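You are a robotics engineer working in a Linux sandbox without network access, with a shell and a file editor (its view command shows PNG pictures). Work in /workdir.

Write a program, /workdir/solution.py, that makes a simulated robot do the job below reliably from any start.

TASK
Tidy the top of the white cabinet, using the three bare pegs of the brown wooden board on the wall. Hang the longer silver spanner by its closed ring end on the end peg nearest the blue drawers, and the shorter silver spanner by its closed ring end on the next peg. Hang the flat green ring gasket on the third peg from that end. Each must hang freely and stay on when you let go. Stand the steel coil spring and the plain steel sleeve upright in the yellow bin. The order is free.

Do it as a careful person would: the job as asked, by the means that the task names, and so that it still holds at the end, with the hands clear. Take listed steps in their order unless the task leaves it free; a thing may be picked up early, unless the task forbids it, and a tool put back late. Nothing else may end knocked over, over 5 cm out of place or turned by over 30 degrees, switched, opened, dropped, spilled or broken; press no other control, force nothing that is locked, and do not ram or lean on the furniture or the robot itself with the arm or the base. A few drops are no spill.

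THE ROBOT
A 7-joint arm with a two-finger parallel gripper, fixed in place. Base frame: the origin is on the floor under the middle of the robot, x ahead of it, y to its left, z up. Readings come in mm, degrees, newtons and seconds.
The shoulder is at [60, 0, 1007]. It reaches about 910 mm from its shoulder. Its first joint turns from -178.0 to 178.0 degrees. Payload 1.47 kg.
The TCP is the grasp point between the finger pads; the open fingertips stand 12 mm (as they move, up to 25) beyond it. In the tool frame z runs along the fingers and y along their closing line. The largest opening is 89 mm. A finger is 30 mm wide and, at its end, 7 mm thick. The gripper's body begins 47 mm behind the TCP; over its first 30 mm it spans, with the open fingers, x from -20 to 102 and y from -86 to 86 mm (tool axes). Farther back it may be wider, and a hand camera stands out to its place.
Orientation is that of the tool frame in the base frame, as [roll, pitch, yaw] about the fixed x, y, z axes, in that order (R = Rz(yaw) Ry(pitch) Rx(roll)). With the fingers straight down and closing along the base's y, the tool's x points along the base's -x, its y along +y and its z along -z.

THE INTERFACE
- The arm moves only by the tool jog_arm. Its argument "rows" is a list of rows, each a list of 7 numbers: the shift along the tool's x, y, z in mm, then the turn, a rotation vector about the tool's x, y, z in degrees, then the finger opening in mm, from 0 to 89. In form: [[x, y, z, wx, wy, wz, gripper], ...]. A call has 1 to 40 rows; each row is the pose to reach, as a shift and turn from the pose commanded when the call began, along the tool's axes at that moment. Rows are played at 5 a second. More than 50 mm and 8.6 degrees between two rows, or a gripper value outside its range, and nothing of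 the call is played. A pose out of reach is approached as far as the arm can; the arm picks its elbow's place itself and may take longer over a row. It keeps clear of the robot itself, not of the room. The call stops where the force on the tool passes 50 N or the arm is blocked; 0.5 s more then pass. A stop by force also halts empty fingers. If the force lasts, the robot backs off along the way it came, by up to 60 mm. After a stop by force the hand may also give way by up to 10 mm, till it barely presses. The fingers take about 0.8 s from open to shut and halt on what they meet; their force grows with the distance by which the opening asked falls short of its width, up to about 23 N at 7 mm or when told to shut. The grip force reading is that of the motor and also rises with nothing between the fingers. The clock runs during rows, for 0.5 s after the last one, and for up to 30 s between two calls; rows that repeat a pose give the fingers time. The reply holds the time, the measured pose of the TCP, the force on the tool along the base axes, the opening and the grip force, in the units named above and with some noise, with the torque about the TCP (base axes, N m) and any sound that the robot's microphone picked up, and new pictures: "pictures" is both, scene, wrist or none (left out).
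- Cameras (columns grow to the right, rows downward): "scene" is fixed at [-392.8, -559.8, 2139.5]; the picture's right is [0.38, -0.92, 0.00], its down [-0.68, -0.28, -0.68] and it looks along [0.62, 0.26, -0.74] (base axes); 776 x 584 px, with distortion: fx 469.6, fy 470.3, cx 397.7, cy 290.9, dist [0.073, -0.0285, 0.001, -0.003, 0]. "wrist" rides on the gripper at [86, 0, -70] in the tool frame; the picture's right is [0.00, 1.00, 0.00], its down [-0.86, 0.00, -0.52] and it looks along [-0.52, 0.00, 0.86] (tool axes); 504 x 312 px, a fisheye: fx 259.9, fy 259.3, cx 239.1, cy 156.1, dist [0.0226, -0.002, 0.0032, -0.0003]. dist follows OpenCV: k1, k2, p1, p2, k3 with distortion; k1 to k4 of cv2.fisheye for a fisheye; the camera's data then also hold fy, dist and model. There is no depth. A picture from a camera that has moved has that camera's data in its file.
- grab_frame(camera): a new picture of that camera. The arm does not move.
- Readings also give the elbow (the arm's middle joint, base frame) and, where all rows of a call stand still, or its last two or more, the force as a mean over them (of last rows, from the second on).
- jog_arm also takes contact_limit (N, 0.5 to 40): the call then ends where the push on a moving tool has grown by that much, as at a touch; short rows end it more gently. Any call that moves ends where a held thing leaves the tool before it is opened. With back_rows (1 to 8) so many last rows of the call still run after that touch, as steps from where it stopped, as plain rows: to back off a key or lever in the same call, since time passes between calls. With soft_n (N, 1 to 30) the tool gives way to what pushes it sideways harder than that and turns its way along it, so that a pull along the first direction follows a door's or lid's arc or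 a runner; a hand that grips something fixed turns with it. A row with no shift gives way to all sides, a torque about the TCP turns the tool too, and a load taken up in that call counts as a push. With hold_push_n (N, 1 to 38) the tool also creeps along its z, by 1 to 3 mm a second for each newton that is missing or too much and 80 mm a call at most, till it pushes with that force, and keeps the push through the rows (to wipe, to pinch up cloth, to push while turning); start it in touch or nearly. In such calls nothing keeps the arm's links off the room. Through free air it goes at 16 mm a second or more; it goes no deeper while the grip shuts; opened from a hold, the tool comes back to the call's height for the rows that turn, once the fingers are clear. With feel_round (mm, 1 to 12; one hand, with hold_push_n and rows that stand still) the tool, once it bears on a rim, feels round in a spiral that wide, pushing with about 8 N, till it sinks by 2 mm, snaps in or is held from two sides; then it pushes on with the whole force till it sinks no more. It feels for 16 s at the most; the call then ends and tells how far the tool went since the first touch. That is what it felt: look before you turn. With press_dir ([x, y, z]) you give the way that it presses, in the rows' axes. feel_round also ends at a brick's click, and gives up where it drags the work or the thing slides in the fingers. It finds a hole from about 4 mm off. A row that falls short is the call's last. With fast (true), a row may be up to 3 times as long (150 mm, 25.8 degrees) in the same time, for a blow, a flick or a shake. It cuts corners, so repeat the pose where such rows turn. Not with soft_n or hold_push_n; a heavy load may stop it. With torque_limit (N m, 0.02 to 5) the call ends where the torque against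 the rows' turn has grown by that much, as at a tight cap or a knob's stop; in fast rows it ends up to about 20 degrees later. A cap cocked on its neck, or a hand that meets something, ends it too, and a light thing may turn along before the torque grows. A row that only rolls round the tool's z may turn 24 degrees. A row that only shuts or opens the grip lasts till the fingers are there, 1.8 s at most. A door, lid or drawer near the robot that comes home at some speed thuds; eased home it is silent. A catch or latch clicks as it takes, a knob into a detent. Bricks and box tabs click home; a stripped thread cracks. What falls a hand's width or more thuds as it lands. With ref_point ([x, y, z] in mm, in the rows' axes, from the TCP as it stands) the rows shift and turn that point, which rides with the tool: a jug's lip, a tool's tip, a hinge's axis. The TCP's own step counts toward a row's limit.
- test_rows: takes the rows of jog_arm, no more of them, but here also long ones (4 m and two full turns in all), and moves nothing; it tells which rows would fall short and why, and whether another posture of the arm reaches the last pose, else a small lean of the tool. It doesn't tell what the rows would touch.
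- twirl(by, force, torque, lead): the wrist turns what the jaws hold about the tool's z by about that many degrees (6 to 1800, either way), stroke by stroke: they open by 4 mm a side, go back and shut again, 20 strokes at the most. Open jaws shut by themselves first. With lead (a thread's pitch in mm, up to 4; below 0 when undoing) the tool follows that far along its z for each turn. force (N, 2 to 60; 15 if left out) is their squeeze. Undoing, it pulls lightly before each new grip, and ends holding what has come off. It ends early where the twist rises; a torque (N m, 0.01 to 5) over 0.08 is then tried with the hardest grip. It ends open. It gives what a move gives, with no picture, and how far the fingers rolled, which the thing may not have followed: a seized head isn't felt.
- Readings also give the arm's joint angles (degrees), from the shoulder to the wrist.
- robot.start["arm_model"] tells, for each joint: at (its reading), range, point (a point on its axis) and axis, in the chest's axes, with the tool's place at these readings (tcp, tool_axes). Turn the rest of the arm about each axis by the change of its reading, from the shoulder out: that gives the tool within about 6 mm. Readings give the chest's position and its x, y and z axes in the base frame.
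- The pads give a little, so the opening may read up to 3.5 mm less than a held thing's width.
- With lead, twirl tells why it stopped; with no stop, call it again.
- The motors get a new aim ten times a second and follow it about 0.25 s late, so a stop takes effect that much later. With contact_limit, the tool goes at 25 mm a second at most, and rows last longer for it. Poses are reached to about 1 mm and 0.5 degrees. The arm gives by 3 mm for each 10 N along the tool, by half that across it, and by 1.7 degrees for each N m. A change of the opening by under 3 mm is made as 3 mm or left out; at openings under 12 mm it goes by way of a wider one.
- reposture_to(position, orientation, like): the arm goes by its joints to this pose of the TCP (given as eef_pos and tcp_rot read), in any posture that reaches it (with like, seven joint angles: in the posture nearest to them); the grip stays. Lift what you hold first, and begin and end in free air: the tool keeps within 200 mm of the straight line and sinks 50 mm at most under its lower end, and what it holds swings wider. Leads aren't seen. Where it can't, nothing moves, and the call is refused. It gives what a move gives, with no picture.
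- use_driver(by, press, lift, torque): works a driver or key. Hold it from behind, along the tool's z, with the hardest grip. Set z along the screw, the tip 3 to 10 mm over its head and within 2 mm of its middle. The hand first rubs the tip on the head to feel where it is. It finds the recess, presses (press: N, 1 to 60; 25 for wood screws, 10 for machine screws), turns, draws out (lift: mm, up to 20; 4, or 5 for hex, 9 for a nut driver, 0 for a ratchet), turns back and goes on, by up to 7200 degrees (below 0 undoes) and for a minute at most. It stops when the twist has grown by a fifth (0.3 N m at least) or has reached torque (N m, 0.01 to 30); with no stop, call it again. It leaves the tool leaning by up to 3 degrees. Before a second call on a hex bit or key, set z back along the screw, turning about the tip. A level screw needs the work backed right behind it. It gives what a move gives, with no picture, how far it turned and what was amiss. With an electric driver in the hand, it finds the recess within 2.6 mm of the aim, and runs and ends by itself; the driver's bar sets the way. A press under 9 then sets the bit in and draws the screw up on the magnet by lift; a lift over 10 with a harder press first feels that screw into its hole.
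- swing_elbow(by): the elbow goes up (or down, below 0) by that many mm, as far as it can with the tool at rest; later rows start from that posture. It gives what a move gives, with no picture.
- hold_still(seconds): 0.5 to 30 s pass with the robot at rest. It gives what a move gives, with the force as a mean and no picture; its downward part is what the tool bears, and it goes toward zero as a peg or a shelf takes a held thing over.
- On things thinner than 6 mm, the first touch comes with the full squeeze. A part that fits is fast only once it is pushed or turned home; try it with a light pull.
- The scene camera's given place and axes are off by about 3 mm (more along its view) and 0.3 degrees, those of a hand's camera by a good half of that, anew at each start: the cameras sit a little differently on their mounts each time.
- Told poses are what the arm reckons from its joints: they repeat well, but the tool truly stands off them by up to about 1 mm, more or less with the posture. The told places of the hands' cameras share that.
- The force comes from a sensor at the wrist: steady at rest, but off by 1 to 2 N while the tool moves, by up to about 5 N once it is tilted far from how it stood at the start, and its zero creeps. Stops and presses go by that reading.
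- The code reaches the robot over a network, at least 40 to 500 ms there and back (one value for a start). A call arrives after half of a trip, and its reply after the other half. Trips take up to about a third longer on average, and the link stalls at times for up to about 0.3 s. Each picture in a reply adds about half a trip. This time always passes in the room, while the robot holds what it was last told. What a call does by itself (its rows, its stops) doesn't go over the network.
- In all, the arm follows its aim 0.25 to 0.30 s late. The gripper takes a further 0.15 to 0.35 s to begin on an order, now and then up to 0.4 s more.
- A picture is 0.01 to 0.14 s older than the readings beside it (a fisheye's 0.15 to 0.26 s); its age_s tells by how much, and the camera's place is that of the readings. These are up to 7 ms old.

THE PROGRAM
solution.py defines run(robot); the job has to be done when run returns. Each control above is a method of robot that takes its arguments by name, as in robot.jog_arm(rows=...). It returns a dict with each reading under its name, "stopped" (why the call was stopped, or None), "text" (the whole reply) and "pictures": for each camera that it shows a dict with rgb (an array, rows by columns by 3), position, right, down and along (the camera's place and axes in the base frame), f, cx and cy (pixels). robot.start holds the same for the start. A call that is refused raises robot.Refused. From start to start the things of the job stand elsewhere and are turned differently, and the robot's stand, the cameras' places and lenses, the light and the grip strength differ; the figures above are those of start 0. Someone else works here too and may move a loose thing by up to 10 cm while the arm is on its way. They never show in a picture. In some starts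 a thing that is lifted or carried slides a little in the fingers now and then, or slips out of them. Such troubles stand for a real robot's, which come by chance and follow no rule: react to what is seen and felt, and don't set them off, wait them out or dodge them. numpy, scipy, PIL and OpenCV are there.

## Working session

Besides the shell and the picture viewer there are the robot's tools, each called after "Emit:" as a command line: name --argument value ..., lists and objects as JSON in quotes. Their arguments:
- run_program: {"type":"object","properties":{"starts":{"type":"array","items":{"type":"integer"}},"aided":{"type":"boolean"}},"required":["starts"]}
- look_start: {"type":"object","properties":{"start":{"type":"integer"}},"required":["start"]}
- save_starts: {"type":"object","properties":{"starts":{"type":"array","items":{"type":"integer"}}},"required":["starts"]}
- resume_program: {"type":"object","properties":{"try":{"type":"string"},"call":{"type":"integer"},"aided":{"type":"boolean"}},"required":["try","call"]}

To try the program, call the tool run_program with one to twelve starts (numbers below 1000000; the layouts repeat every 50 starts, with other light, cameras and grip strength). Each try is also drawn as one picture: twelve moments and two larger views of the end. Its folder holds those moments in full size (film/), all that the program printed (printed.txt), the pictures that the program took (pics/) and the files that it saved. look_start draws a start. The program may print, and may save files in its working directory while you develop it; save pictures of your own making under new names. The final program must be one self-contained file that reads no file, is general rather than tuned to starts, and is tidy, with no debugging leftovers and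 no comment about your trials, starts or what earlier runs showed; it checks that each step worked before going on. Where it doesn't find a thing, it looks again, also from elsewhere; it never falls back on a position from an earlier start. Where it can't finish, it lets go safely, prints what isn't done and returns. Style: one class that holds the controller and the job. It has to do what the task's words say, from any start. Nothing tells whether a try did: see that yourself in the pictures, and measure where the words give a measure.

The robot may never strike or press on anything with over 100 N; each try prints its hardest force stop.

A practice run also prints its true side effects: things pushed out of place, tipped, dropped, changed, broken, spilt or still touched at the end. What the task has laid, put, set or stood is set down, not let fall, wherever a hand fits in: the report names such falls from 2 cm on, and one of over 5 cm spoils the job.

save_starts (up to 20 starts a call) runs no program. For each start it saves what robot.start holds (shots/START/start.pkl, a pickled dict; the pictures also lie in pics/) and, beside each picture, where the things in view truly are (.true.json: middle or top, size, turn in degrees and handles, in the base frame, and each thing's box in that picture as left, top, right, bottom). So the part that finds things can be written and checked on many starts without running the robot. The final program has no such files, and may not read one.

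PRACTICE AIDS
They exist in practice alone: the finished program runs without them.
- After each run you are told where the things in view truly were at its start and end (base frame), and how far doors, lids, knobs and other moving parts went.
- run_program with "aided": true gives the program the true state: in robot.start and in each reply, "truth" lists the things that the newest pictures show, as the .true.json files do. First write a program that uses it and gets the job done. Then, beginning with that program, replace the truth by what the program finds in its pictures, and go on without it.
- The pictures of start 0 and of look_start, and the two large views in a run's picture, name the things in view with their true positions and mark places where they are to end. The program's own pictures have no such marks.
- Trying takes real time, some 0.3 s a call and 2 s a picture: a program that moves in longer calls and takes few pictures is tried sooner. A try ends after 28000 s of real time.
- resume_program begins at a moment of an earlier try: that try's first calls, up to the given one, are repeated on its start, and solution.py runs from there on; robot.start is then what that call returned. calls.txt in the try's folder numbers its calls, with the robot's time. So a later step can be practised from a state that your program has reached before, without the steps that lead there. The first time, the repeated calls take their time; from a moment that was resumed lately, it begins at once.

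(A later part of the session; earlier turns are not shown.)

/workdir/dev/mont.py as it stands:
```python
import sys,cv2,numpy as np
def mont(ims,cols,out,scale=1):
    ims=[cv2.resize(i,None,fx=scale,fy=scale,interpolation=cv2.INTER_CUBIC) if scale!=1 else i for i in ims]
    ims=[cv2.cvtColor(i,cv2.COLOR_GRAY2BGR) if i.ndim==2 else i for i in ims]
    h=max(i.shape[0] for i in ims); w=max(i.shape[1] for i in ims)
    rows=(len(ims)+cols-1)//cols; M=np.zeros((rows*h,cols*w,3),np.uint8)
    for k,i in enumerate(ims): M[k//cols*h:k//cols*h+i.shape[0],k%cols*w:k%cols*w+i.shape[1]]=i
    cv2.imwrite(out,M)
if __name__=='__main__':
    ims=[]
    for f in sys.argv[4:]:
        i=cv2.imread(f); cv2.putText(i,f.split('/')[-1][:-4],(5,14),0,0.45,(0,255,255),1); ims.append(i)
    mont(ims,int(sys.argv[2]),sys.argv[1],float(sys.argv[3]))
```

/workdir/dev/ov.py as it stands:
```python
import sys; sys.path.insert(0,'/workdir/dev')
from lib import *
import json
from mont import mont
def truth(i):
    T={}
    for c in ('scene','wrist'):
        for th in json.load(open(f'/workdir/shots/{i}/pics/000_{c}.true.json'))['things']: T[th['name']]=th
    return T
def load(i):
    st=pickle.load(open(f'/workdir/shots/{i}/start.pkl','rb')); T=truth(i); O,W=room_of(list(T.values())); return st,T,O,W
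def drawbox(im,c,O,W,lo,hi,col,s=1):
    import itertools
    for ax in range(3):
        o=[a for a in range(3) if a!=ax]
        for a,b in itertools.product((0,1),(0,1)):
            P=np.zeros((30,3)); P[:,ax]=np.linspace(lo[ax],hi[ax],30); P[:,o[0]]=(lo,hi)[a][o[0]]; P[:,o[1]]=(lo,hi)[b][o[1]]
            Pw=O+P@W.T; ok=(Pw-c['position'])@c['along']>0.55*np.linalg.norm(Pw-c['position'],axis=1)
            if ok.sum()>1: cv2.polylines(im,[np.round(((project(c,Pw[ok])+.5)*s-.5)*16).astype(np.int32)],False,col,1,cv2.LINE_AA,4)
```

View /tmp/a.png

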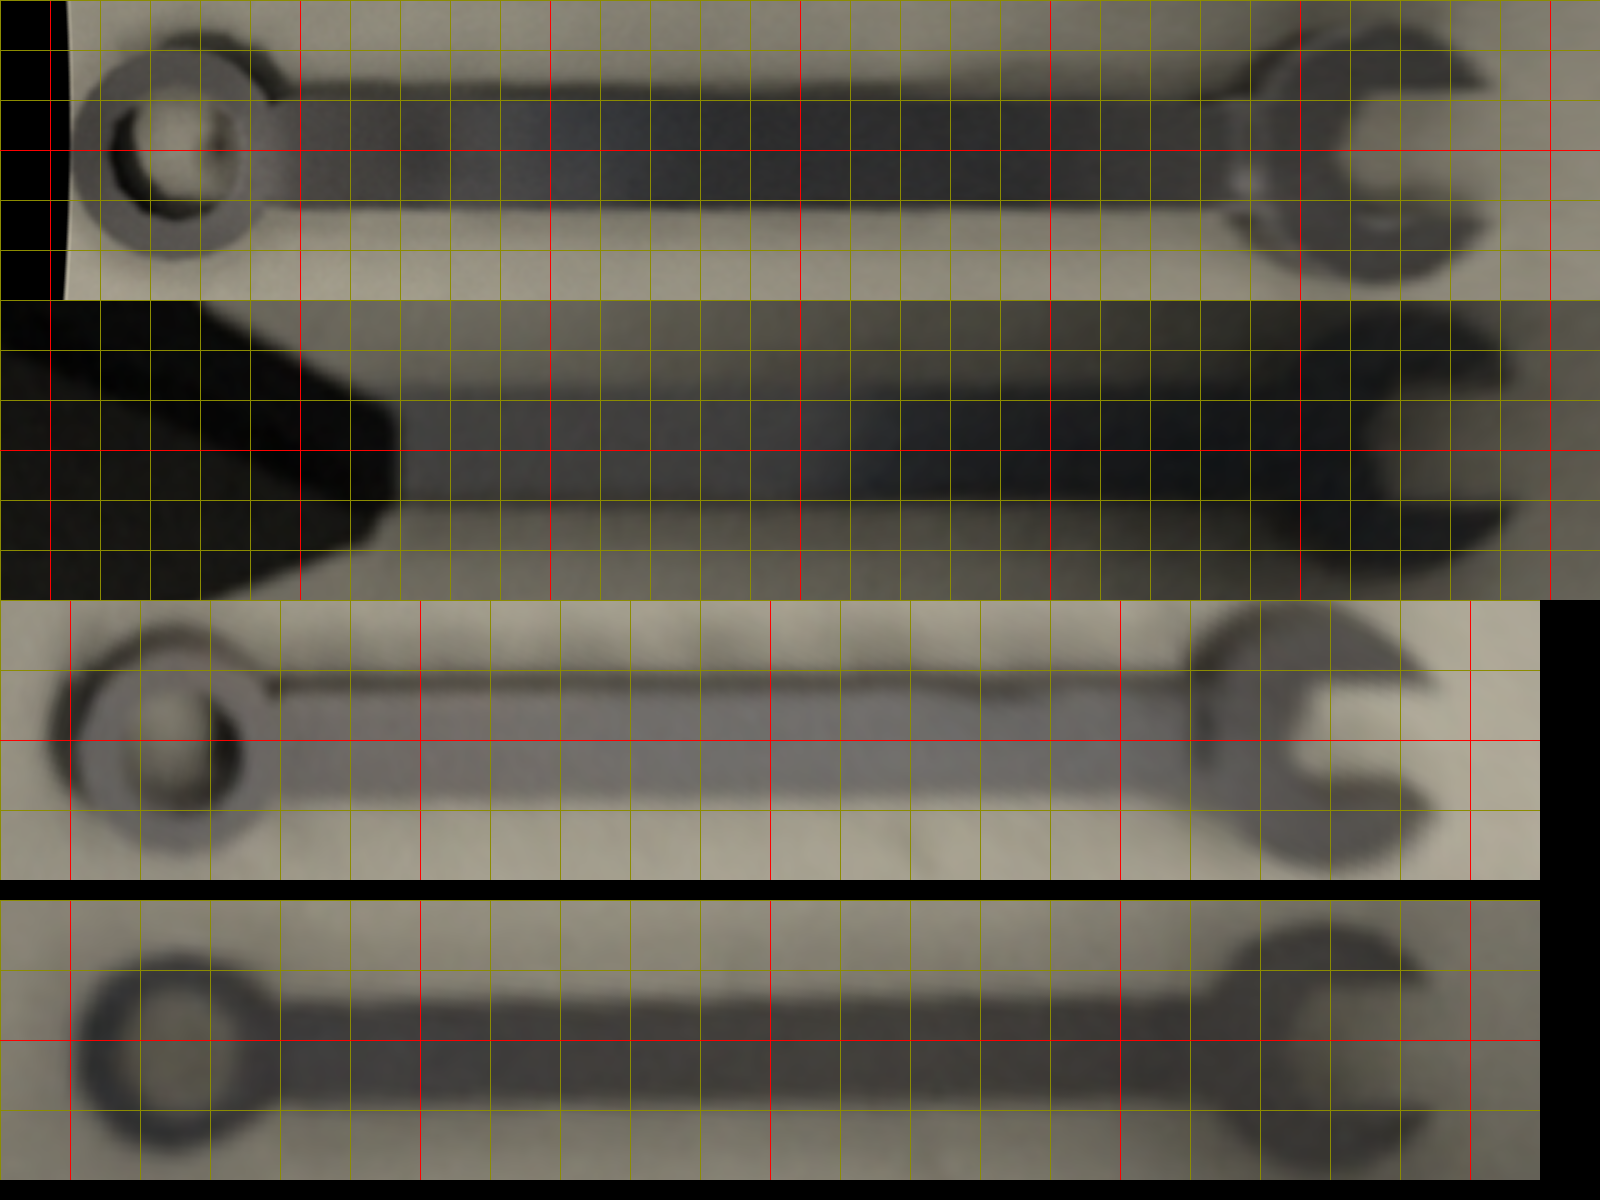

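View /tmp/b.png

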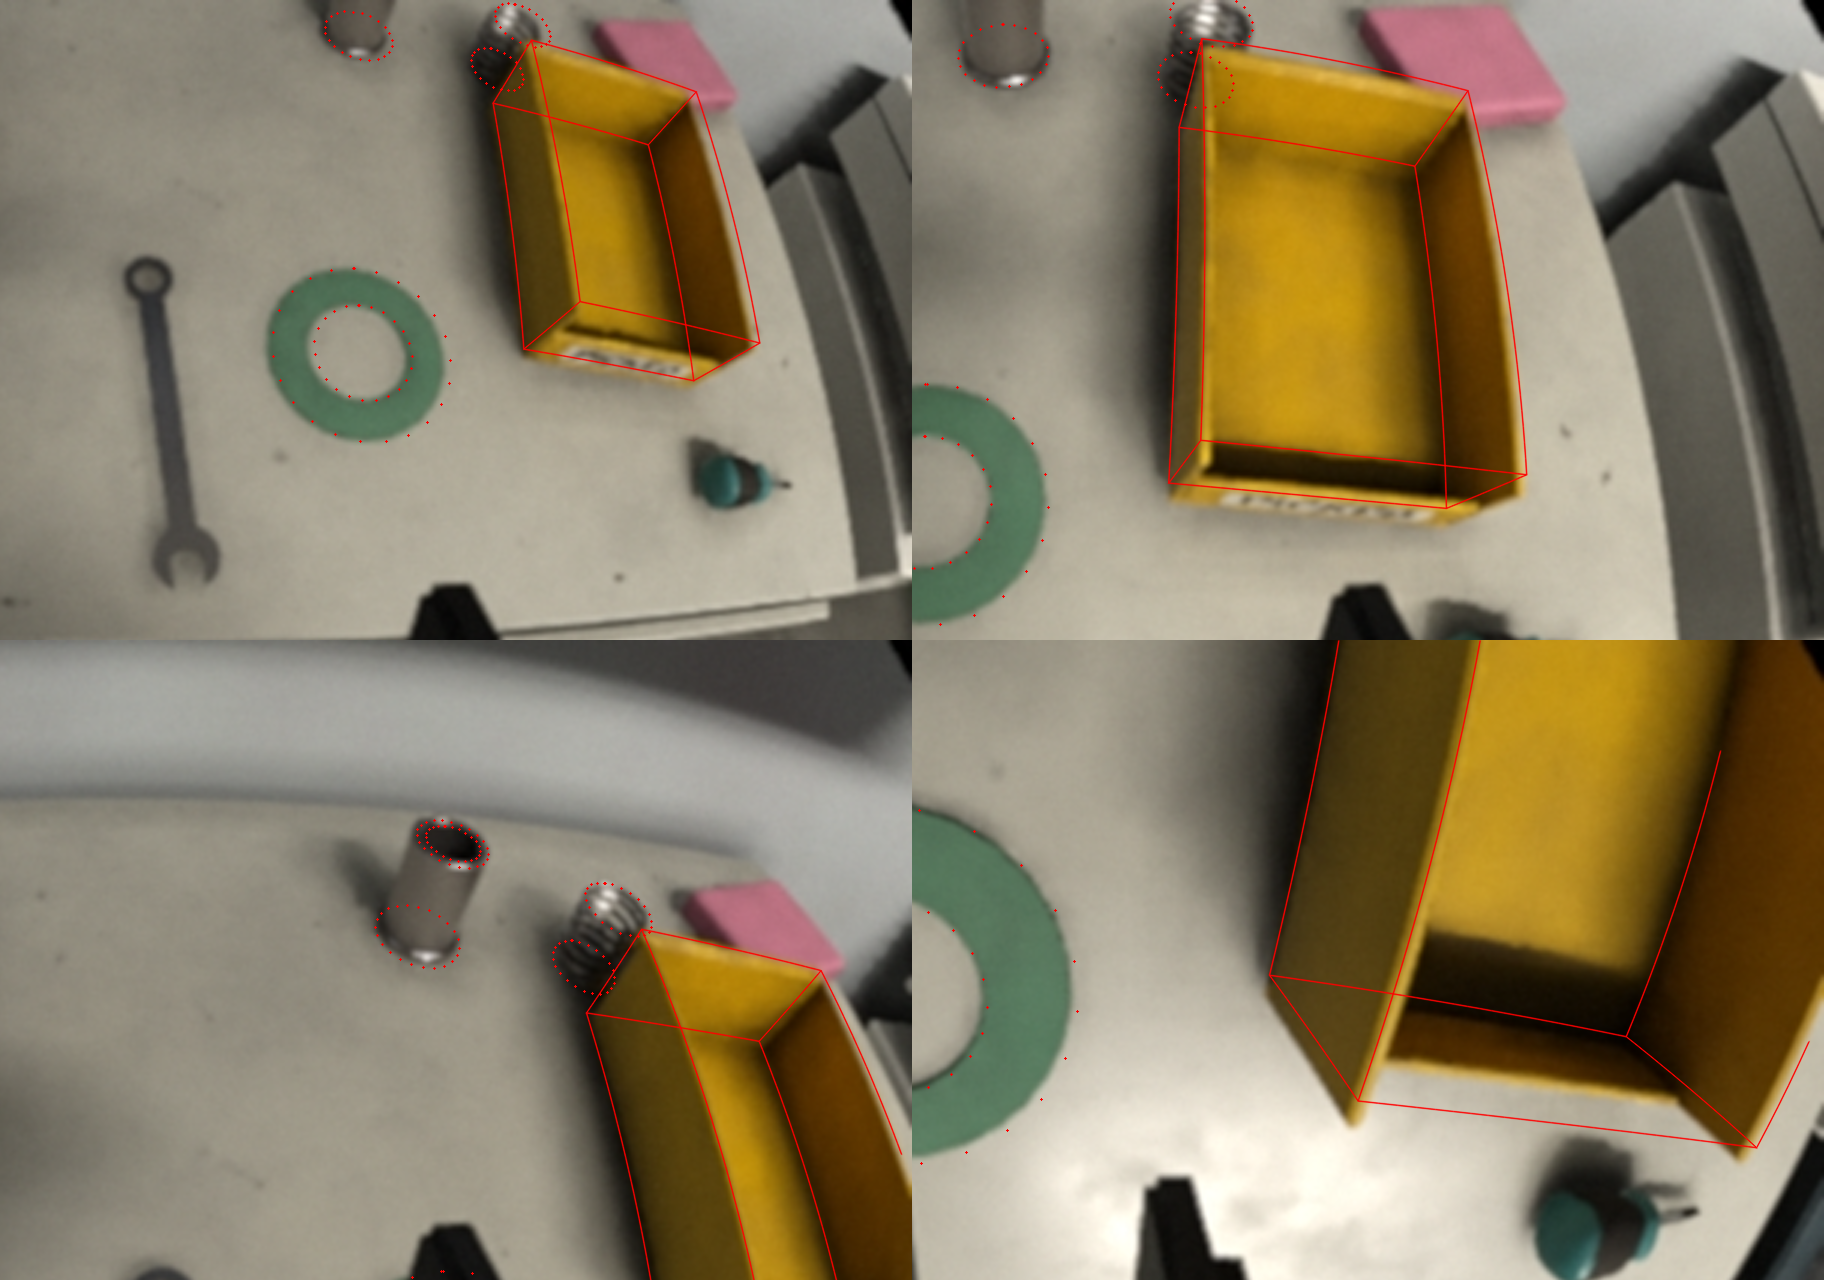

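```bash
mkdir -p /workdir/src; cd /workdir/src; cat > a_head.py <<'E'
"""Tidies the white cabinet: spanners and gasket onto the pegs, spring and sleeve into the bin.

Everything is reckoned in the room frame, in mm and degrees. Its origin is on the floor under the
root of the end peg; x runs along the board towards the blue drawers, y into the board, z up.
The cameras find that frame and the loose things. Each path is checked against a model of the arm,
the hand, the load and the room before the arm is sent along it.
"""
from itertools import product
from types import SimpleNamespace as Record

import cv2
import numpy as np
from scipy.optimize import least_squares
from scipy.spatial.transform import Rotation

X, Y, UP = np.eye(3)

# The fixed furniture, as (lowest corner, highest corner).
TOP = 900.0
BOARD = ((-715, 0, 1200), (65, 20, 1460))
DRAWERS = ((138, -1418, 1200), (372, -458, 1800))
HANDLES = ((100, -1395, 1241), (140, -480, 1740))
CABINET = ((-190, -1290, 0), (362, -590, TOP))
CABINET_FRONT = ((-255, -1290, 0), (-190, -590, 875))
WALLS = (((-2000, 20, 0), (600, 300, 2500)), ((372, -2500, 0), (700, 300, 2500)))

# A peg is a level rod that ends in a lip, which is bent up by 45 degrees.
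PEG_PITCH, PEG_HEIGHT, PEG_RADIUS, PEG_SHANK, PEG_LIP = 130.0, 1400.0, 4.0, 69.0, 21.0
LIP_WAY = (Y - UP) / np.sqrt(2)

# The bin's outer half sizes, its heights and its wall. Its own x runs towards its low front.
BIN = Record(length=100.0, width=70.0, height=70.0, front=42.0, wall=3.0, lip=8.0)

# Capsules round the arm's links when all joints read zero: link, two ends from the shoulder, radius.
LINKS = ((2, (0, 75, 0), (0, 70, 110), 52), (2, (0, 70, 110), (0, 0, 170), 48),
         (3, (0, 0, 170), (52, 25, 293), 50), (3, (52, 25, 293), (52, -55, 293), 50),
         (4, (52, -62, 293), (-25, -58, 365), 46), (4, (-25, -58, 365), (-25, 0, 375), 47),
         (4, (-25, 0, 375), (-25, 0, 490), 45), (5, (-25, 0, 490), (-25, -45, 570), 42),
         (5, (-25, -45, 570), (-25, -45, 635), 40), (6, (-25, -35, 635), (-25, 25, 635), 43),
         (6, (-25, 10, 635), (-101, 0, 635), 43), (6, (-101, 0, 635), (-101, 0, 725), 40),
         (6, (-25, 10, 640), (-90, 0, 700), 40))

LEAST_GAP, GOOD_GAP = 3.0, 14.0


class Setback(Exception):
    """A step did not work; the text says what was seen or felt."""


def unit(vector):
    return np.asarray(vector, float) / np.linalg.norm(vector, axis=-1, keepdims=True)


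def heading(degrees):
    """Level unit vectors at these angles from x."""
    angle = np.radians(degrees)
    return np.stack([np.cos(angle), np.sin(angle), 0 * angle], -1)


def bearing(vector):
    return np.degrees(np.arctan2(vector[1], vector[0]))


def turn(axis, degrees):
    return Rotation.from_rotvec(unit(axis) * np.radians(degrees)).as_matrix()


def aim(z, x):
    """The frame with this z whose x lies nearest to the given one."""
    z = unit(z)
    x = unit(x - np.dot(x, z) * z)
    return np.column_stack([x, np.cross(z, x), z])


def leaning(azimuth, tilt):
    """The tool frame that leans from straight down towards the azimuth, camera uppermost."""
    ahead, angle = heading(azimuth), np.radians(tilt)
    return aim(ahead * np.sin(angle) - UP * np.cos(angle), ahead + UP)


def facing_board(pitch):
    """The frame whose z points at the board and down by the pitch, with x uppermost."""
    return leaning(90, 90 - pitch)


def in_steps(poses, step, angle):
    """The poses after the first, with so many put between that no step is longer than given."""
    steps = []
    for (start, first), (end, last) in zip(poses, poses[1:]):
        twist = Rotation.from_matrix(first.T @ last).as_rotvec()
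        count = int(np.ceil(max(np.linalg.norm(end - start) / step,
                                np.degrees(np.linalg.norm(twist)) / angle, 1e-6)))
        steps += [(start + (end - start) * part, first @ Rotation.from_rotvec(twist * part).as_matrix())
                  for part in np.arange(1, count + 1) / count]
    return steps


def capsule(start, end, radius):
    """A row of balls (x, y, z, radius) from start to end."""
    count = int(np.linalg.norm(np.subtract(end, start)) / radius * 1.2) + 2
    return np.column_stack([np.linspace(start, end, count), np.full(count, radius)])


def prism(middle, half, yaw=0.0, rounding=0.0):
    """An upright block, grown sideways by the rounding."""
    return [*middle, *half, np.radians(yaw), rounding]


def block(corners, grown=0.0):
    low, high = np.array(corners, float)
    return prism((low + high) / 2, (high - low) / 2 + grown)


def gaps(points, prisms):
    """The signed distance from each point to the nearest of the prisms."""
    x, y, z, half_x, half_y, half_z, yaw, rounding = np.array(prisms, np.float32).T
    points = points.astype(np.float32)[..., None, :]
    dx, dy = points[..., 0] - x, points[..., 1] - y
    along = np.abs(dx * np.cos(yaw) + dy * np.sin(yaw)) - half_x
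    across = np.abs(dy * np.cos(yaw) - dx * np.sin(yaw)) - half_y

    def join(a, b):
        return np.sqrt(np.maximum(a, 0) ** 2 + np.maximum(b, 0) ** 2) + np.minimum(np.maximum(a, b), 0)

    return join(join(along, across) - rounding, np.abs(points[..., 2] - z) - half_z).min(-1)


def fingertip(opening):
    """How far the fingertips stand beyond the TCP; they swing on links of 55 mm."""
    return np.sqrt(55.0 ** 2 - (opening / 2 - 9) ** 2) - 30


def hand_balls(opening):
    """Balls that fill the gripper and its camera, in the tool frame."""
    tip, half = fingertip(opening), opening / 2
    finger = [capsule((-11.5, half + 3.5, tip - back), (11.5, half + 3.5, tip - back), 3.5) for back in (3, 8)]
    finger += [capsule((x, half + 7, tip - 16), (x, half + 7, tip - 42), 7.5) for x in (-8.5, 0, 8.5)]
    for x in (-6, 6):
        knuckle = (x, half + 43 - 0.11 * opening, tip - 65 - 0.16 * opening)
        finger += [capsule((x, half + 9, tip - 44), knuckle, 9), capsule(knuckle, (x, 45, -88), 9)]
    finger = np.vstack(finger)
    body = [capsule((x, -43, -54), (x, 43, -54), 9) for x in (-11, 11)]
    body += [capsule((0, radius - 54, z), (0, 54 - radius, z), radius)
             for z, radius in ((-68, 23), (-88, 28), (-110, 33), (-135, 39), (-165, 41))]
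    camera = [capsule((86, 0, -70), (90, 0, -76), 20), capsule((35, 0, -130), (80, 0, -85), 8)]
    return np.vstack([finger, finger * (1, -1, 1, 1), *body, *camera])

E
cat > c_motion.py <<'E'

class Tidier:
    """The arm's controller and the job."""

    def __init__(self, robot):
        self.robot = robot
        self.reading = robot.start
        self.opening = 89.0
        self.load = None
        self.random = np.random.default_rng(0)
        self.base_at, self.base_axes = np.zeros(3), np.eye(3)
        self.tips = []
        self.clutter = []
        self.bin = Record(name="yellow bin", kind="bin", at=None, yaw=0.0)
        self.long = Record(name="longer spanner", kind="spanner", peg=0, span=243.0, outer=21.3, inner=13.0,
                           jaw=25.5, width=23.0, height=7.0, hold=76.0, balance=138.0)
        self.short = Record(name="shorter spanner", kind="spanner", peg=1, span=164.0, outer=14.3, inner=8.5,
                            jaw=17.5, width=14.6, height=6.0, hold=68.0, balance=93.0)
        self.gasket = Record(name="ring gasket", kind="gasket", peg=2, outer=55.0, inner=30.0, width=28.0,
                             height=3.0)
        self.sleeve = Record(name="sleeve", kind="upright", outer=21.0, foot=26.0, width=42.0, height=70.0)
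        self.spring = Record(name="coil spring", kind="upright", outer=22.0, foot=22.0, width=44.0, height=50.0)
        self.things = [self.sleeve, self.spring, self.long, self.short, self.gasket]
        for thing in self.things:
            thing.at, thing.yaw, thing.done = None, 0.0, False
        self.learn_arm(robot.start["arm_model"], robot.start["chest position"])

    # ---------------------------------------------------------------- the arm's model

    def learn_arm(self, model, chest):
        """Takes over the joints' axes, and puts the links' balls where they are at the model's readings."""
        self.model_angles, self.limits = np.array(model["at"]), np.array(model["range"])
        self.pivots, self.axes = np.array(model["point"]) + chest, unit(model["axis"])
        self.model_tool = np.array(model["tcp"]) + chest, np.array(model["tool_axes"]).T
        self.limits[3, 0], self.limits[5] = 26, (-70, 150)
        turns, shifts = self.links(np.zeros((1, 7)))
        self.link_balls = []
        for link, start, end, radius in LINKS:
            balls = capsule(start, end, radius)
            balls[:, :3] = (balls[:, :3] + self.pivots[1] - shifts[link][0]) @ turns[link][0]
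            self.link_balls.append((link, balls))

    def links(self, joints):
        """For each link, the turns and shifts that take it from the model into the room, per posture."""
        turns = [np.broadcast_to(self.base_axes, (len(joints), 3, 3))]
        shifts = [np.broadcast_to(self.base_at, (len(joints), 3))]
        for axis, pivot, angle in zip(self.axes, self.pivots, np.radians(joints - self.model_angles).T):
            cross, angle = np.cross(np.eye(3), axis), angle[:, None, None]
            step = np.eye(3) + np.sin(angle) * cross + (1 - np.cos(angle)) * (cross @ cross)
            turns.append(turns[-1] @ step)
            shifts.append(shifts[-1] + turns[-2] @ pivot - turns[-1] @ pivot)
        return turns, shifts

    def tool(self, turns, shifts):
        return turns[7] @ self.model_tool[0] + shifts[7], turns[7] @ self.model_tool[1]

    def solve(self, joints, pose, rounds):
        """Brings each posture to the pose by the least joint motion, as the arm does; tells which got there."""
        for _ in range(rounds):
            turns, shifts = self.links(joints)
            at, frame = self.tool(turns, shifts)
            twist = Rotation.from_matrix(pose[1] @ frame.transpose(0, 2, 1)).as_rotvec()
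            error = np.hstack([pose[0] - at, 200 * twist])
            reached = np.linalg.norm(error, axis=1) < 1.0
            if reached.all():
                break
            axes = np.stack([turns[k] @ self.axes[k] for k in range(7)], 1)
            pivots = np.stack([turns[k] @ self.pivots[k] + shifts[k] for k in range(7)], 1)
            effect = np.concatenate([np.cross(axes, at[:, None] - pivots), 200 * axes], 2)
            weights = np.linalg.solve(effect.transpose(0, 2, 1) @ effect + 50 * np.eye(6), error[..., None])
            step = np.degrees(effect @ weights)[..., 0]
            step /= np.maximum(1, np.abs(step).max(1, keepdims=True) / 20)
            joints = np.clip(joints + step, self.limits[:, 0] + 9, self.limits[:, 1] - 9)
        return joints, reached

    def postures(self, pose):
        """Different postures that reach the pose with the elbow up."""
        wrist = self.base_axes.T @ (pose[0] - 247 * pose[1][:, 2] - self.base_at) - self.pivots[1]
        if np.linalg.norm(wrist) > 725:
            return np.zeros((0, 7))
        seeds = [(bearing(wrist) + swing, lean, -swing, 85, 0, 60, roll)
                 for swing, lean, roll in product((0, -45, 45), (-25, 30), (-125, 0, 125))]
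        joints, reached = self.solve(np.array(seeds), pose, 40)
        joints = joints[reached]
        return joints[np.unique(np.round(joints / 20), axis=0, return_index=True)[1]]

    def strain(self, joints):
        """How awkward each posture is: near a joint's end, stretched, twisted, or straight in the wrist."""
        room = np.minimum(joints - self.limits[:, 0], self.limits[:, 1] - joints)
        return (0.3 * np.maximum(25 - room, 0).sum(-1) + 0.15 * np.maximum(25 - joints[..., 5], 0)
                + 0.03 * np.abs(joints[..., 2]) + 0.01 * np.abs(joints[..., 4]))

    # ---------------------------------------------------------------- keeping clear

    def obstacles(self, without=()):
        """The room and the things in it as prisms, without those named."""
        found = [block(corners, 5) for corners in (BOARD, DRAWERS, HANDLES, CABINET_FRONT)]
        found += [block(corners, 2) for corners in WALLS] + self.clutter
        found.append(block((CABINET[0], (*CABINET[1][:2], TOP - 40 * ("top" in without)))))
        mast = self.base_at + self.base_axes @ (-100, 180, 1100)
        head = self.base_at + self.base_axes @ (-65, 150, 1545)
        found += [prism(mast, (0, 0, 400), rounding=55), prism(head, (0, 0, 85), rounding=115)]
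        for peg in range(6):
            if ("peg", peg) not in without:
                found.append(prism((-peg * PEG_PITCH, -43, PEG_HEIGHT - 15), (5 + 25 * (peg > 2), 45, 35)))
        if self.bin.at is not None:
            found += self.bin_walls()
        for thing in self.things:
            if thing.name in without or thing.at is None:
                continue
            if thing.kind == "upright":
                found.append(prism(thing.at + UP * thing.height / 2, (0, 0, thing.height / 2), 0, thing.outer + 1))
                found.append(prism(thing.at + UP * 3, (0, 0, 3), 0, thing.foot))
            elif thing.done:
                drop = getattr(thing, "span", 0) / 2
                found.append(prism(thing.at - UP * drop, (thing.outer + 8, 25, drop + thing.outer + 8)))
        return found

    def bin_walls(self):
        axes, half = turn(UP, self.bin.yaw), BIN.wall / 2
        walls = [((0, side * (BIN.width - half)), (BIN.length, half), BIN.height) for side in (-1, 1)]
        walls.append(((BIN.length - half, 0), (half, BIN.width), BIN.front))
        walls.append(((half - BIN.length - BIN.lip / 2, 0), (half + BIN.lip / 2, BIN.width), BIN.height))
        return [prism(self.bin.at + axes @ (*at, height / 2), (*size, height / 2), self.bin.yaw)
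                for at, size, height in walls]

    @staticmethod
    def hand_gap(poses, balls, prisms):
        """The least gap that balls which ride on the tool keep along these poses."""
        at, frames = np.array([pose[0] for pose in poses]), np.array([pose[1] for pose in poses])
        return (gaps(at[:, None] + balls[:, :3] @ frames.transpose(0, 2, 1), prisms) - balls[:, 3]).min()

    def arm_gap(self, joints, prisms, balls=None):
        """The least gap of the arm, and of balls that ride on the tool, for each posture."""
        turns, shifts = self.links(joints)
        points = [shifts[link][:, None] + row[:, :3] @ turns[link].transpose(0, 2, 1)
                  for link, row in self.link_balls]
        radii = np.concatenate([row[:, 3] for _, row in self.link_balls])
        gap = (gaps(np.concatenate(points, 1), prisms) - radii).min(1)
        if balls is None:
            return gap
        at, frames = self.tool(turns, shifts)
        column = prism(self.base_at + self.base_axes @ self.pivots[0] - UP * 400, (0, 0, 560), rounding=140)
        carried = gaps(at[:, None] + balls[:, :3] @ frames.transpose(0, 2, 1), prisms + [column])
        return np.minimum(gap, (carried - balls[:, 3]).min(1))

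    def best_posture(self, path, prisms, starts=None):
        """The merit and the posture from which the arm best follows the path; None if it can't.

        Without postures to start from, the path is worked back from its end, where it is tightest.
        """
        steps = in_steps(path if starts is not None else path[::-1], 25, 8)
        course = [starts if starts is not None else self.postures(path[-1])]
        for pose in steps:
            if not len(course[-1]):
                return None
            joints, reached = self.solve(course[-1], pose, 6)
            reached &= np.abs(joints - course[-1]).max(1) < 25
            course = [passed[reached] for passed in course + [joints]]
        if not len(course[-1]):
            return None
        course = np.array(course if starts is not None else course[::-1])
        gap = self.arm_gap(course.reshape(-1, 7), prisms).reshape(course.shape[:2]).min(0)
        merit = (np.minimum(gap, GOOD_GAP) - self.strain(course).max(0)
                 - 0.006 * np.abs(course[0] - self.joints).sum(1))
        best = np.argmax(np.where(gap >= LEAST_GAP, merit, -np.inf))
        return Record(merit=merit[best], joints=course[0, best]) if gap[best] >= LEAST_GAP else None

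    def best_option(self, options, prisms, tries=40):
        """Of options with a path and a merit so far, the one that is best once the arm is counted in."""
        best = None
        for count, option in enumerate(sorted(options, key=lambda option: -option.merit)):
            if best and (option.merit + GOOD_GAP - 2 < best.merit or count >= tries):
                break
            posture = self.best_posture(option.path, prisms)
            if posture and (not best or option.merit + posture.merit > best.merit):
                best = Record(**{**vars(option), "merit": option.merit + posture.merit, "joints": posture.joints})
        return best

    def route(self, start, goal, prisms, balls, depth=2):
        """Postures between which straight joint motions keep clear, ending with the goal; None if none is found."""
        ends = self.arm_gap(np.array([start, goal]), prisms, balls)

        def clear(a, b):
            course = np.linspace(a, b, int(np.abs(b - a).sum() / 4) + 2)
            needed = np.full(len(course), 25.0)
            for end, gap in zip((start, goal), ends):
                needed = np.minimum(needed, gap - 2 + 0.4 * np.abs(course - end).sum(1))
            return all((self.arm_gap(course[part], prisms, balls) >= needed[part]).all()
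                       for part in (slice(0, None, 5), slice(None)))

        if clear(start, goal):
            return [goal]
        spread = self.random.uniform(8, 45, (200, 1)) * self.random.normal(size=(200, 7))
        vias = np.clip(start + (goal - start) * self.random.uniform(0, 1, (200, 1)) + spread,
                       self.limits[:, 0] + 15, self.limits[:, 1] - 15)
        vias = vias[self.arm_gap(vias, prisms, balls) > 40]
        vias = vias[np.argsort(np.linalg.norm(vias - start, axis=1) + np.linalg.norm(vias - goal, axis=1))]
        reachable = []
        for via in vias[:70]:
            if clear(start, via):
                if clear(via, goal):
                    return [via, goal]
                reachable.append(via)
        for via in reachable[:3] if depth else ():
            rest = self.route(via, goal, prisms, balls, depth - 1)
            if rest:
                return [via] + rest
        return None

    # ---------------------------------------------------------------- moving

    @property
    def joints(self):
        return np.array(self.reading["joint angles"])

    @property
    def pose(self):
        frame = Rotation.from_euler("xyz", self.reading["tcp_rot"], degrees=True).as_matrix()
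        return self.base_at + self.base_axes @ self.reading["eef_pos"], self.base_axes @ frame

    def carried_balls(self):
        balls = hand_balls(self.reading["gripper_width"])
        return np.vstack([balls, self.load.balls]) if self.load else balls

    def call(self, control, **arguments):
        """Runs a control of the robot and tells why it stopped, if it did. A lost load is a setback."""
        self.reading = getattr(self.robot, control)(**arguments)
        stopped = self.reading["stopped"]
        if self.load and (abs(self.reading["gripper_width"] - self.load.width) > 6
                          or "left the tool" in (stopped or "")):
            thing, self.load = self.load.thing, None
            raise Setback(f"the {thing.name} left the fingers")
        return stopped

    def jog(self, poses, step=35.0, feel=None):
        """Moves the tool in straight lines. With feel (N) it ends at a touch, and tells whether there was one."""
        steps = in_steps([self.pose] + list(poses), step, 7)
        limit = {"contact_limit": feel} if feel else {}
        for first in range(0, len(steps), 40):
            at, frame = self.pose
            rows = [[*frame.T @ (to - at), *Rotation.from_matrix(frame.T @ turned).as_rotvec(degrees=True),
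                     self.opening] for to, turned in steps[first:first + 40]]
            stopped = self.call("jog_arm", rows=np.array(rows).tolist(), **limit)
            if stopped and feel:
                return True
            if stopped or np.linalg.norm(self.pose[0] - steps[first:first + 40][-1][0]) > 8:
                raise Setback(f"the arm fell short of its aim ({stopped or 'no stop was told'})")
        return False

    def shift(self, offset, **how):
        at, frame = self.pose
        return self.jog([(at + offset, frame)], **how)

    def settle(self, pose):
        """Goes to a pose nearby and takes up what the arm's play leaves of the way."""
        self.jog([pose], step=15)
        for _ in range(2):
            if np.linalg.norm(self.pose[0] - pose[0]) > 0.5:
                self.jog([pose])

    def grip(self, opening):
        """Opens or shuts the fingers where the hand is, and tells their opening then."""
        self.opening = float(np.clip(opening, 0, 89))
        self.call("jog_arm", rows=[[0, 0, 0, 0, 0, 0, self.opening]] * 3)
        return self.reading["gripper_width"]

    def travel(self, goal):
        """Takes the arm to a posture by a route that keeps clear."""
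        for _ in range(4):
            if np.abs(goal - self.joints).max() < 1.5:
                return
            route = self.route(self.joints, goal, self.obstacles(), self.carried_balls())
            try:
                for posture in route or ():
                    self.sweep(posture)
                if route:
                    return
            except self.robot.Refused:
                continue
        raise Setback("no clear way was found for the arm")

    def sweep(self, goal):
        """A straight joint motion, in parts that each keep as near to a line as the arm demands."""
        start = self.joints
        at, frames = self.tool(*self.links(np.linspace(start, goal, 21)))
        way = unit(at[-1] - at[0] + 1e-6)
        if (np.linalg.norm(np.cross(at - at[0], way), axis=1).max() > 120
                or at[:, 2].min() < min(at[0, 2], at[-1, 2]) - 30 or np.abs(goal - start).max() > 150):
            self.sweep((start + goal) / 2)
            self.sweep(goal)
            return
        angles = Rotation.from_matrix(self.base_axes.T @ frames[-1]).as_euler("xyz", degrees=True)
        stopped = self.call("reposture_to", position=(self.base_axes.T @ (at[-1] - self.base_at)).tolist(),
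                            orientation=angles.tolist(), like=goal.tolist())
        if stopped:
            raise Setback(f"the arm was stopped on its way ({stopped})")

    def reach(self, pose):
        """Takes the tool to a pose in free air, in a comfortable posture; tells whether there is one."""
        prisms = self.obstacles()
        posture = self.best_posture([pose], prisms)
        if not posture or self.hand_gap([pose], self.carried_balls(), prisms) < LEAST_GAP:
            return False
        self.travel(posture.joints)
        return True
E
cat > e_plan.py <<'E'

    # ---------------------------------------------------------------- choosing grips and places

    @staticmethod
    def thing_balls(thing, at, yaw):
        """Balls that fill a thing which rests at this place."""
        if thing.kind == "upright":
            ring = heading(np.arange(0, 360, 30))
            levels = [(thing.foot, 4)] + [(thing.outer, z) for z in np.linspace(14, thing.height - 4, 5)]
            return np.vstack([np.column_stack([at + (radius - 4) * ring + UP * z, np.full(12, 4.5)])
                              for radius, z in levels])
        ring = np.column_stack([at + (thing.outer - 3) * heading(np.arange(0, 360, 15)) + UP * 3, np.full(24, 4)])
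        if thing.kind == "gasket":
            return ring
        jaw = at - thing.span * heading(yaw) + UP * 3
        return np.vstack([ring, ring + (*(jaw - at - UP * 3), 0), capsule(at + UP * 3, jaw, 8)])

    def balls_in_hand(self, thing, pose):
        balls = self.thing_balls(thing, thing.at, thing.yaw)
        balls[:, :3] = (balls[:, :3] - pose[0]) @ pose[1]
        return balls

    def ways_in(self, pose, heights):
        """Paths to a pose at the cabinet's top: straight down at last, and before that from the open side."""
        at, frame = pose
        back = -unit(frame[:, 2] * (1, 1, 0)) if frame[2, 2] > -0.9 else -X
        for last, away in heights:
            top = [(at + UP * 100 + back * away, frame)] if away else []
            yield top + [(at + UP * last, frame), pose]

    def option(self, pose, heights, checks, merit, **details):
        """The ways in to a pose as options; checks are the (balls, prisms) that have to keep apart."""
        if min(self.hand_gap([pose], *check) for check in checks) < LEAST_GAP:
            return []
        options = []
        for rank, path in enumerate(self.ways_in(pose, heights)):
            steps = path[:1] + in_steps(path, 12, 8)
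            gap = min(self.hand_gap(steps, *check) for check in checks)
            if gap >= LEAST_GAP and self.hand_gap(path[:1], checks[0][0], self.obstacles()) > LEAST_GAP:
                options.append(Record(path=path, merit=merit + 2 * min(gap, GOOD_GAP) - rank, **details))
        return options

    def flat_grip(self, thing, to_hang):
        """A grip on a flat thing: fit to hang it by, or else any by which it can be moved to a better place."""
        opening = thing.width + 16
        if thing.kind == "gasket":
            grips = [(thing.at + heading(azimuth + side) * 41, azimuth, tilt)
                     for azimuth, side in product(range(0, 360, 30), (-90, 90))
                     for tilt in ((0,) if to_hang else (0, 12, 24))]
        elif to_hang:
            grips = [(thing.at - heading(thing.yaw) * thing.hold, thing.yaw, 0)]
        else:
            grips = [(thing.at - heading(thing.yaw) * (thing.balance + off), thing.yaw + back, tilt)
                     for off, back, tilt in product((0, -25, 25), (0, 180), (0, 10, 20, 30, 40))]
        prisms, options = self.obstacles([thing.name, "top"]), []
        for spot, azimuth, tilt in grips:
            frame = leaning(azimuth, tilt)
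            pose = spot - frame @ (-15 * (tilt > 0), 0, fingertip(opening)), frame
            checks = [(hand_balls(opening), prisms)]
            if thing.kind == "spanner":
                checks.append((self.balls_in_hand(thing, pose), [row for row in prisms if row[2] > 1000]))
            options += self.option(pose, ((100, 0), (60, 0), (22, 70), (22, 140)), checks, -0.3 * tilt,
                                   opening=opening, tilt=tilt)
        return self.best_option(options, prisms)

    def upright_pose(self, thing, at, azimuth, tilt, high):
        """The tool's pose round a standing thing, with the pads on its upper part or right at its top."""
        frame = leaning(azimuth, tilt)
        below_top, on_pad = ((18, 8), (9, 12))[high]
        return at + UP * (thing.height - below_top) - frame[:, 2] * on_pad, frame

    def upright_options(self, thing, at, tilt, high, azimuths, merit=0.0):
        """The ways in which the hand can take or leave a standing thing at this place."""
        opening, options = thing.width + 18, []
        prisms, around = self.obstacles([thing.name]), self.obstacles([thing.name, "top"])
        radial = bearing(at - self.base_at - self.base_axes @ self.pivots[0])
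        for azimuth in azimuths:
            pose = self.upright_pose(thing, at, radial + azimuth, tilt, high)
            load = self.thing_balls(thing, at, 0)
            load[:, :3] = (load[:, :3] - pose[0]) @ pose[1]
            load[:, 3] -= 3
            options += self.option(pose, ((100, 0), (90, 60), (90, 130), (45, 110), (15, 90), (15, 170)),
                                   [(hand_balls(opening), prisms), (load, around)], merit - abs(azimuth) / 30,
                                   opening=opening, tilt=tilt, high=high, spot=at)
        return options

    def upright_grip(self, thing, tilt, high):
        options = self.upright_options(thing, thing.at, tilt, high, (0, -12, 12, -24, 24, -38, 38, -55, 55))
        return self.best_option(options, self.obstacles([thing.name]))

    def bin_place(self, thing, tilt, high):
        """Where and how to stand a thing in the bin. The first goes to the far end, to leave the way free."""
        axes, first = turn(UP, self.bin.yaw), not (self.sleeve.done or self.spring.done)
        far = np.sign(axes[:, 0] @ (self.bin.at - self.base_at))
        options = []
        for along, across in product((-55, -35, 0, 35, 55), (-25, 0, 25)):
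            at = self.bin.at + axes @ (along, across, BIN.wall)
            merit = (8 * np.sign(along * far) + abs(along) / 10 - 12 * (along == 0)) if first else 0
            options += self.upright_options(thing, at, tilt, high, (0, -20, 20, -40, 40), merit)
        return self.best_option(options, self.obstacles([thing.name]))

    def upright_plan(self, thing):
        """The best grip by which a standing thing can go into the bin, or else any grip on it."""
        best = None
        for tilt, high in product((15, 30, 40, 48, 56, 65, 75), (0, 1)):
            cost = tilt / 8 + 3 * high
            if best and best.direct and best.merit > 3 * GOOD_GAP - 3 - cost:
                continue
            grip = self.upright_grip(thing, tilt, high)
            if grip:
                place = self.bin_place(thing, tilt, high)
                grip.direct = bool(place)
                grip.merit = (min(grip.merit, place.merit) if place else grip.merit - 20) - cost
                if not best or grip.merit > best.merit:
                    best = grip
        return best

    def threading_path(self, thing, ring, axes, pitch):
        """The tool's poses that take a held ring over its peg's lip, round the bend and along the shank."""
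        tip = self.tips[thing.peg]
        bend = tip + LIP_WAY * PEG_LIP
        low = UP * max(thing.inner - 16, 0)
        course = ((tip - LIP_WAY * 24, pitch), (tip - LIP_WAY * 9, pitch), (bend + UP * 0.5, pitch),
                  (bend + Y * 12, pitch), (bend + Y * 30, 3))
        frames = [facing_board(angle) @ axes.T for _, angle in course]
        return [(at - low - frame @ ring, frame) for (at, _), frame in zip(course, frames)]

    def threading_plan(self, thing, ring, axes):
        """The posture and the pitch for threading: the tighter the ring, the more it has to lean to the lip."""
        pitches = (24, 20, 16) if thing.inner < 10 else (20, 14, 8, 3)
        options = [Record(path=self.threading_path(thing, ring, axes, pitch), pitch=pitch, merit=-1.5 * rank)
                   for rank, pitch in enumerate(pitches)]
        return self.best_option(options, self.obstacles([("peg", thing.peg)]))
E
cat > /workdir/dev/off.py <<'E'
import sys,time,pickle,json,warnings; warnings.simplefilter('ignore')
sys.path.insert(0,'/workdir/dev')
import numpy as np, glob
from ov import load as load_shot
np.set_printoptions(precision=0,suppress=True,linewidth=200)
def source(): return ''.join(open(f).read() for f in sorted(glob.glob('/workdir/src/[a-z]_*.py')))
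open('/workdir/dev/main.py','w').write(source())
from main import *
NAMES={'long':'twenty-two millimeter ring spanner','short':'fourteen millimeter ring spanner','gasket':'ring gasket','sleeve':'sleeve for shrinking','spring':'seal spring','bin':'yellow parts bin'}
def set_room(t,O,W):
    t.base_axes=W.T.copy(); t.base_at=-W.T@(O+W[:,1]*40)
def true_pose(t,key,th):
    c=t.base_at+t.base_axes@np.array(th['centre']); yaw=th['yaw']+bearing(t.base_axes[:,0]); z=th['foot_top_z'][0]
    c[2]=z
    if key=='long': yaw+=180; c=c+heading(yaw)*123.3
    if key=='short': yaw+=180; c=c+heading(yaw)*83.7
    if key=='bin': yaw-=90; c=c+heading(yaw)*4
    return c,(yaw+180)%360-180
def make(i):
    st,T,O,W=load_shot(i)
    t=Tidier(Record(start=st)); set_room(t,O,W)
    for k,n in NAMES.items():
        th=getattr(t,k); th.at,th.yaw=true_pose(t,k,T[n])
    t.tips=[np.array([-k*130,-69,1400.])-LIP_WAY*21 for k in range(3)]
    return t
E
cat > /tmp/feas.py <<'E'
import sys; sys.path.insert(0,'/workdir/dev')
from off import *
for i in map(int,sys.argv[1:]):
    t=make(i); t0=time.time(); s=f'{i:2d} '
    todo=[t.sleeve,t.spring]
    while todo:
        plans=[(t.upright_plan(th),th) for th in todo]
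        ok=[p for p in plans if p[0]]
        if not ok: s+=f' NOGRIP {[x.name for x in todo]}'; [setattr(x,'at',None) for x in todo]; break
        g,th=max(ok,key=lambda p:p[0].merit); todo.remove(th)
        tilt,high=(g.tilt,g.high) if g.direct else (15,0)
        pl=t.bin_place(th,tilt,high)
        s+=f' {th.name[:6]} t{g.tilt} h{g.high} m{g.merit:.0f} J4={g.joints[3]:.0f} '+('' if g.direct else 'REGRASP ')+(f'pl{pl.merit:.0f}|' if pl else 'NOPLACE|')
        if pl: th.at=pl.spot; th.done=True
    t1=time.time()
    for th in (t.long,t.short,t.gasket):
        g=t.flat_grip(th,True)
        if g: s+=f' {th.name[:4]} m{g.merit:.0f}'
        else:
            g=t.flat_grip(th,False); s+=f' {th.name[:4]} MOVE '+(f't{g.tilt}' if g else 'NONE')
        ring=np.array([th.hold,0,22.]) if th.kind=='spanner' else np.array([0,41,23.])
        p=t.threading_plan(th,ring,np.eye(3)); s+=f' p{p.pitch} {p.merit:.0f}' if p else ' NOHANG'
    print(s,f'{t1-t0:.0f}s {time.time()-t1:.0f}s',flush=True)
E
cd /workdir; export OMP_NUM_THREADS=1; python3 -c "import sys; sys.path.insert(0,'dev'); import off"; (timeout 550 python3 /tmp/feas.py $(seq 0 14) > /tmp/f1.txt 2>&1 & sleep 2; timeout 550 python3 /tmp/feas.py $(seq 15 29) > /tmp/f2.txt 2>&1; wait); cat /tmp/f1.txt /tmp/f2.txt
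```

```text
 0  sleeve t30 h0 m33 J4=115 pl46| NOGRIP ['coil spring'] long m37 p20 11 shor m39 p24 11 ring m40 p20 11 7s 1s
 1  coil s t40 h0 m33 J4=119 pl40| sleeve t56 h0 m16 J4=109 pl24| long MOVE t20 p8 7 shor m41 p24 10 ring m41 p20 11 12s 2s
 2  sleeve t30 h0 m32 J4=133 pl46| coil s t48 h0 m6 J4=116 REGRASP pl23| long m38 p20 10 shor m35 p24 11 ring m40 p20 8 22s 1s
 3  sleeve t40 h0 m28 J4=116 pl42| NOGRIP ['coil spring'] long m35 p20 11 shor m40 p24 11 ring m40 p20 10 7s 0s
 4  coil s t15 h0 m17 J4=131 REGRASP NOPLACE| sleeve t65 h1 m13 J4=140 pl24| long m38 p20 11 shor m39 p24 11 ring m40 NOHANG 25s 1s
 5  coil s t40 h0 m29 J4=121 pl49| sleeve t40 h0 m25 J4=134 pl30| long m36 p20 11 shor m36 p24 11 ring m40 p20 8 24s 1s
 6  coil s t48 h0 m28 J4=89 pl35| sleeve t48 h0 m21 J4=125 pl27| long MOVE t0 p20 11 shor m35 p24 11 ring m40 p20 10 13s 1s
 7  sleeve t30 h0 m33 J4=133 pl47| coil s t40 h0 m15 J4=114 pl20| long m35 p20 9 shor m39 p24 11 ring m40 p20 10 22s 1s
 8  coil s t40 h0 m24 J4=118 pl29| sleeve t75 h0 m7 J4=77 REGRASP NOPLACE| long MOVE t0 p20 9 shor MOVE t0 p24 11 ring m40 p20 10 19s 2s
 9  coil s t40 h0 m21 J4=98 pl26| sleeve t75 h0 m8 J4=84 REGRASP NOPLACE| long m33 p20 9 shor m39 p24 11 ring m40 p20 10 18s 1s
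10  sleeve t40 h0 m28 J4=113 pl39| coil s t30 h1 m21 J4=96 pl28| long m36 p20 11 shor m37 p24 11 ring m40 p20 11 26s 1s
11  sleeve t40 h0 m8 J4=119 REGRASP NOPLACE| coil s t48 h1 m4 J4=88 pl23| long m33 p20 9 shor m40 p24 11 ring m40 p20 10 15s 2s
12  coil s t40 h0 m33 J4=73 pl45| sleeve t48 h1 m24 J4=111 pl37| long m34 p8 7 shor m34 p24 11 ring m40 p20 11 22s 1s
13  coil s t40 h0 m30 J4=104 pl47| sleeve t40 h1 m25 J4=126 pl34| long m35 p20 11 shor m35 p24 11 ring m40 p20 10 33s 2s
14  coil s t48 h0 m10 J4=76 REGRASP NOPLACE| sleeve t65 h1 m6 J4=124 pl27| long m35 p20 11 shor m40 p24 11 ring m40 p20 11 19s 2s
15  coil s t30 h0 m36 J4=99 pl46| sleeve t30 h0 m27 J4=125 pl31| long m36 p20 10 shor m40 p24 10 ring m41 p20 11 18s 1s
16  sleeve t65 h1 m20 J4=130 pl31| coil s t75 h0 m5 J4=83 REGRASP pl14| long m37 p14 9 shor m35 p24 11 ring m40 p20 8 16s 1s
17  sleeve t15 h0 m35 J4=124 pl36| coil s t48 h1 m12 J4=104 pl21| long MOVE t0 p20 11 shor m39 p24 11 ring m40 p20 8 16s 1s
18  coil s t40 h0 m29 J4=112 pl42| sleeve t56 h0 m16 J4=109 pl23| long m36 p20 11 shor m38 p24 11 ring m40 p20 10 13s 1s
19  coil s t40 h0 m30 J4=132 pl44| sleeve t75 h1 m-22 J4=111 REGRASP NOPLACE| long MOVE t0 p14 9 shor m40 p24 11 ring m40 p20 8 8s 1s
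20  coil s t40 h0 m30 J4=107 pl49| sleeve t75 h0 m8 J4=83 REGRASP pl36| long MOVE t20 p20 11 shor m36 p24 11 ring m40 p20 10 12s 2s
21  coil s t30 h1 m27 J4=119 pl38| sleeve t56 h1 m22 J4=109 pl33| long m37 p20 11 shor m39 p24 11 ring m40 p20 10 19s 1s
22  sleeve t40 h0 m26 J4=111 pl31| coil s t30 h0 m16 J4=67 REGRASP NOPLACE| long m36 p20 10 shor m38 p24 10 ring m41 p20 11 21s 1s
23  sleeve t40 h0 m31 J4=110 pl36| coil s t30 h1 m19 J4=118 pl26| long m33 p20 9 shor m39 p24 11 ring m40 p20 10 36s 1s
24  sleeve t30 h0 m33 J4=121 pl44| coil s t15 h1 m21 J4=106 pl26| long m36 p20 11 shor m38 p24 11 ring m40 p20 10 22s 1s
25  coil s t40 h0 m28 J4=129 pl33| sleeve t75 h0 m5 J4=99 REGRASP NOPLACE| long m33 p20 10 shor m35 p24 11 ring m40 p20 8 17s 1s
26  coil s t30 h0 m31 J4=113 pl37| sleeve t75 h0 m-1 J4=87 REGRASP pl39| long m33 p20 9 shor m39 p24 11 ring m40 p20 10 11s 2s
27  coil s t30 h0 m35 J4=115 pl39| sleeve t30 h1 m30 J4=113 pl39| long m35 p20 11 shor m38 p24 11 ring m40 p20 11 22s 1s
28  coil s t40 h0 m32 J4=115 pl42| sleeve t75 h0 m8 J4=87 REGRASP NOPLACE| long MOVE t0 p20 11 shor m35 p24 11 ring m40 p20 10 18s 2s
29  coil s t40 h0 m29 J4=124 pl40| sleeve t56 h1 m24 J4=116 pl34| long m36 p20 11 shor m39 p24 11 ring m40 p20 10 38s 1s
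```

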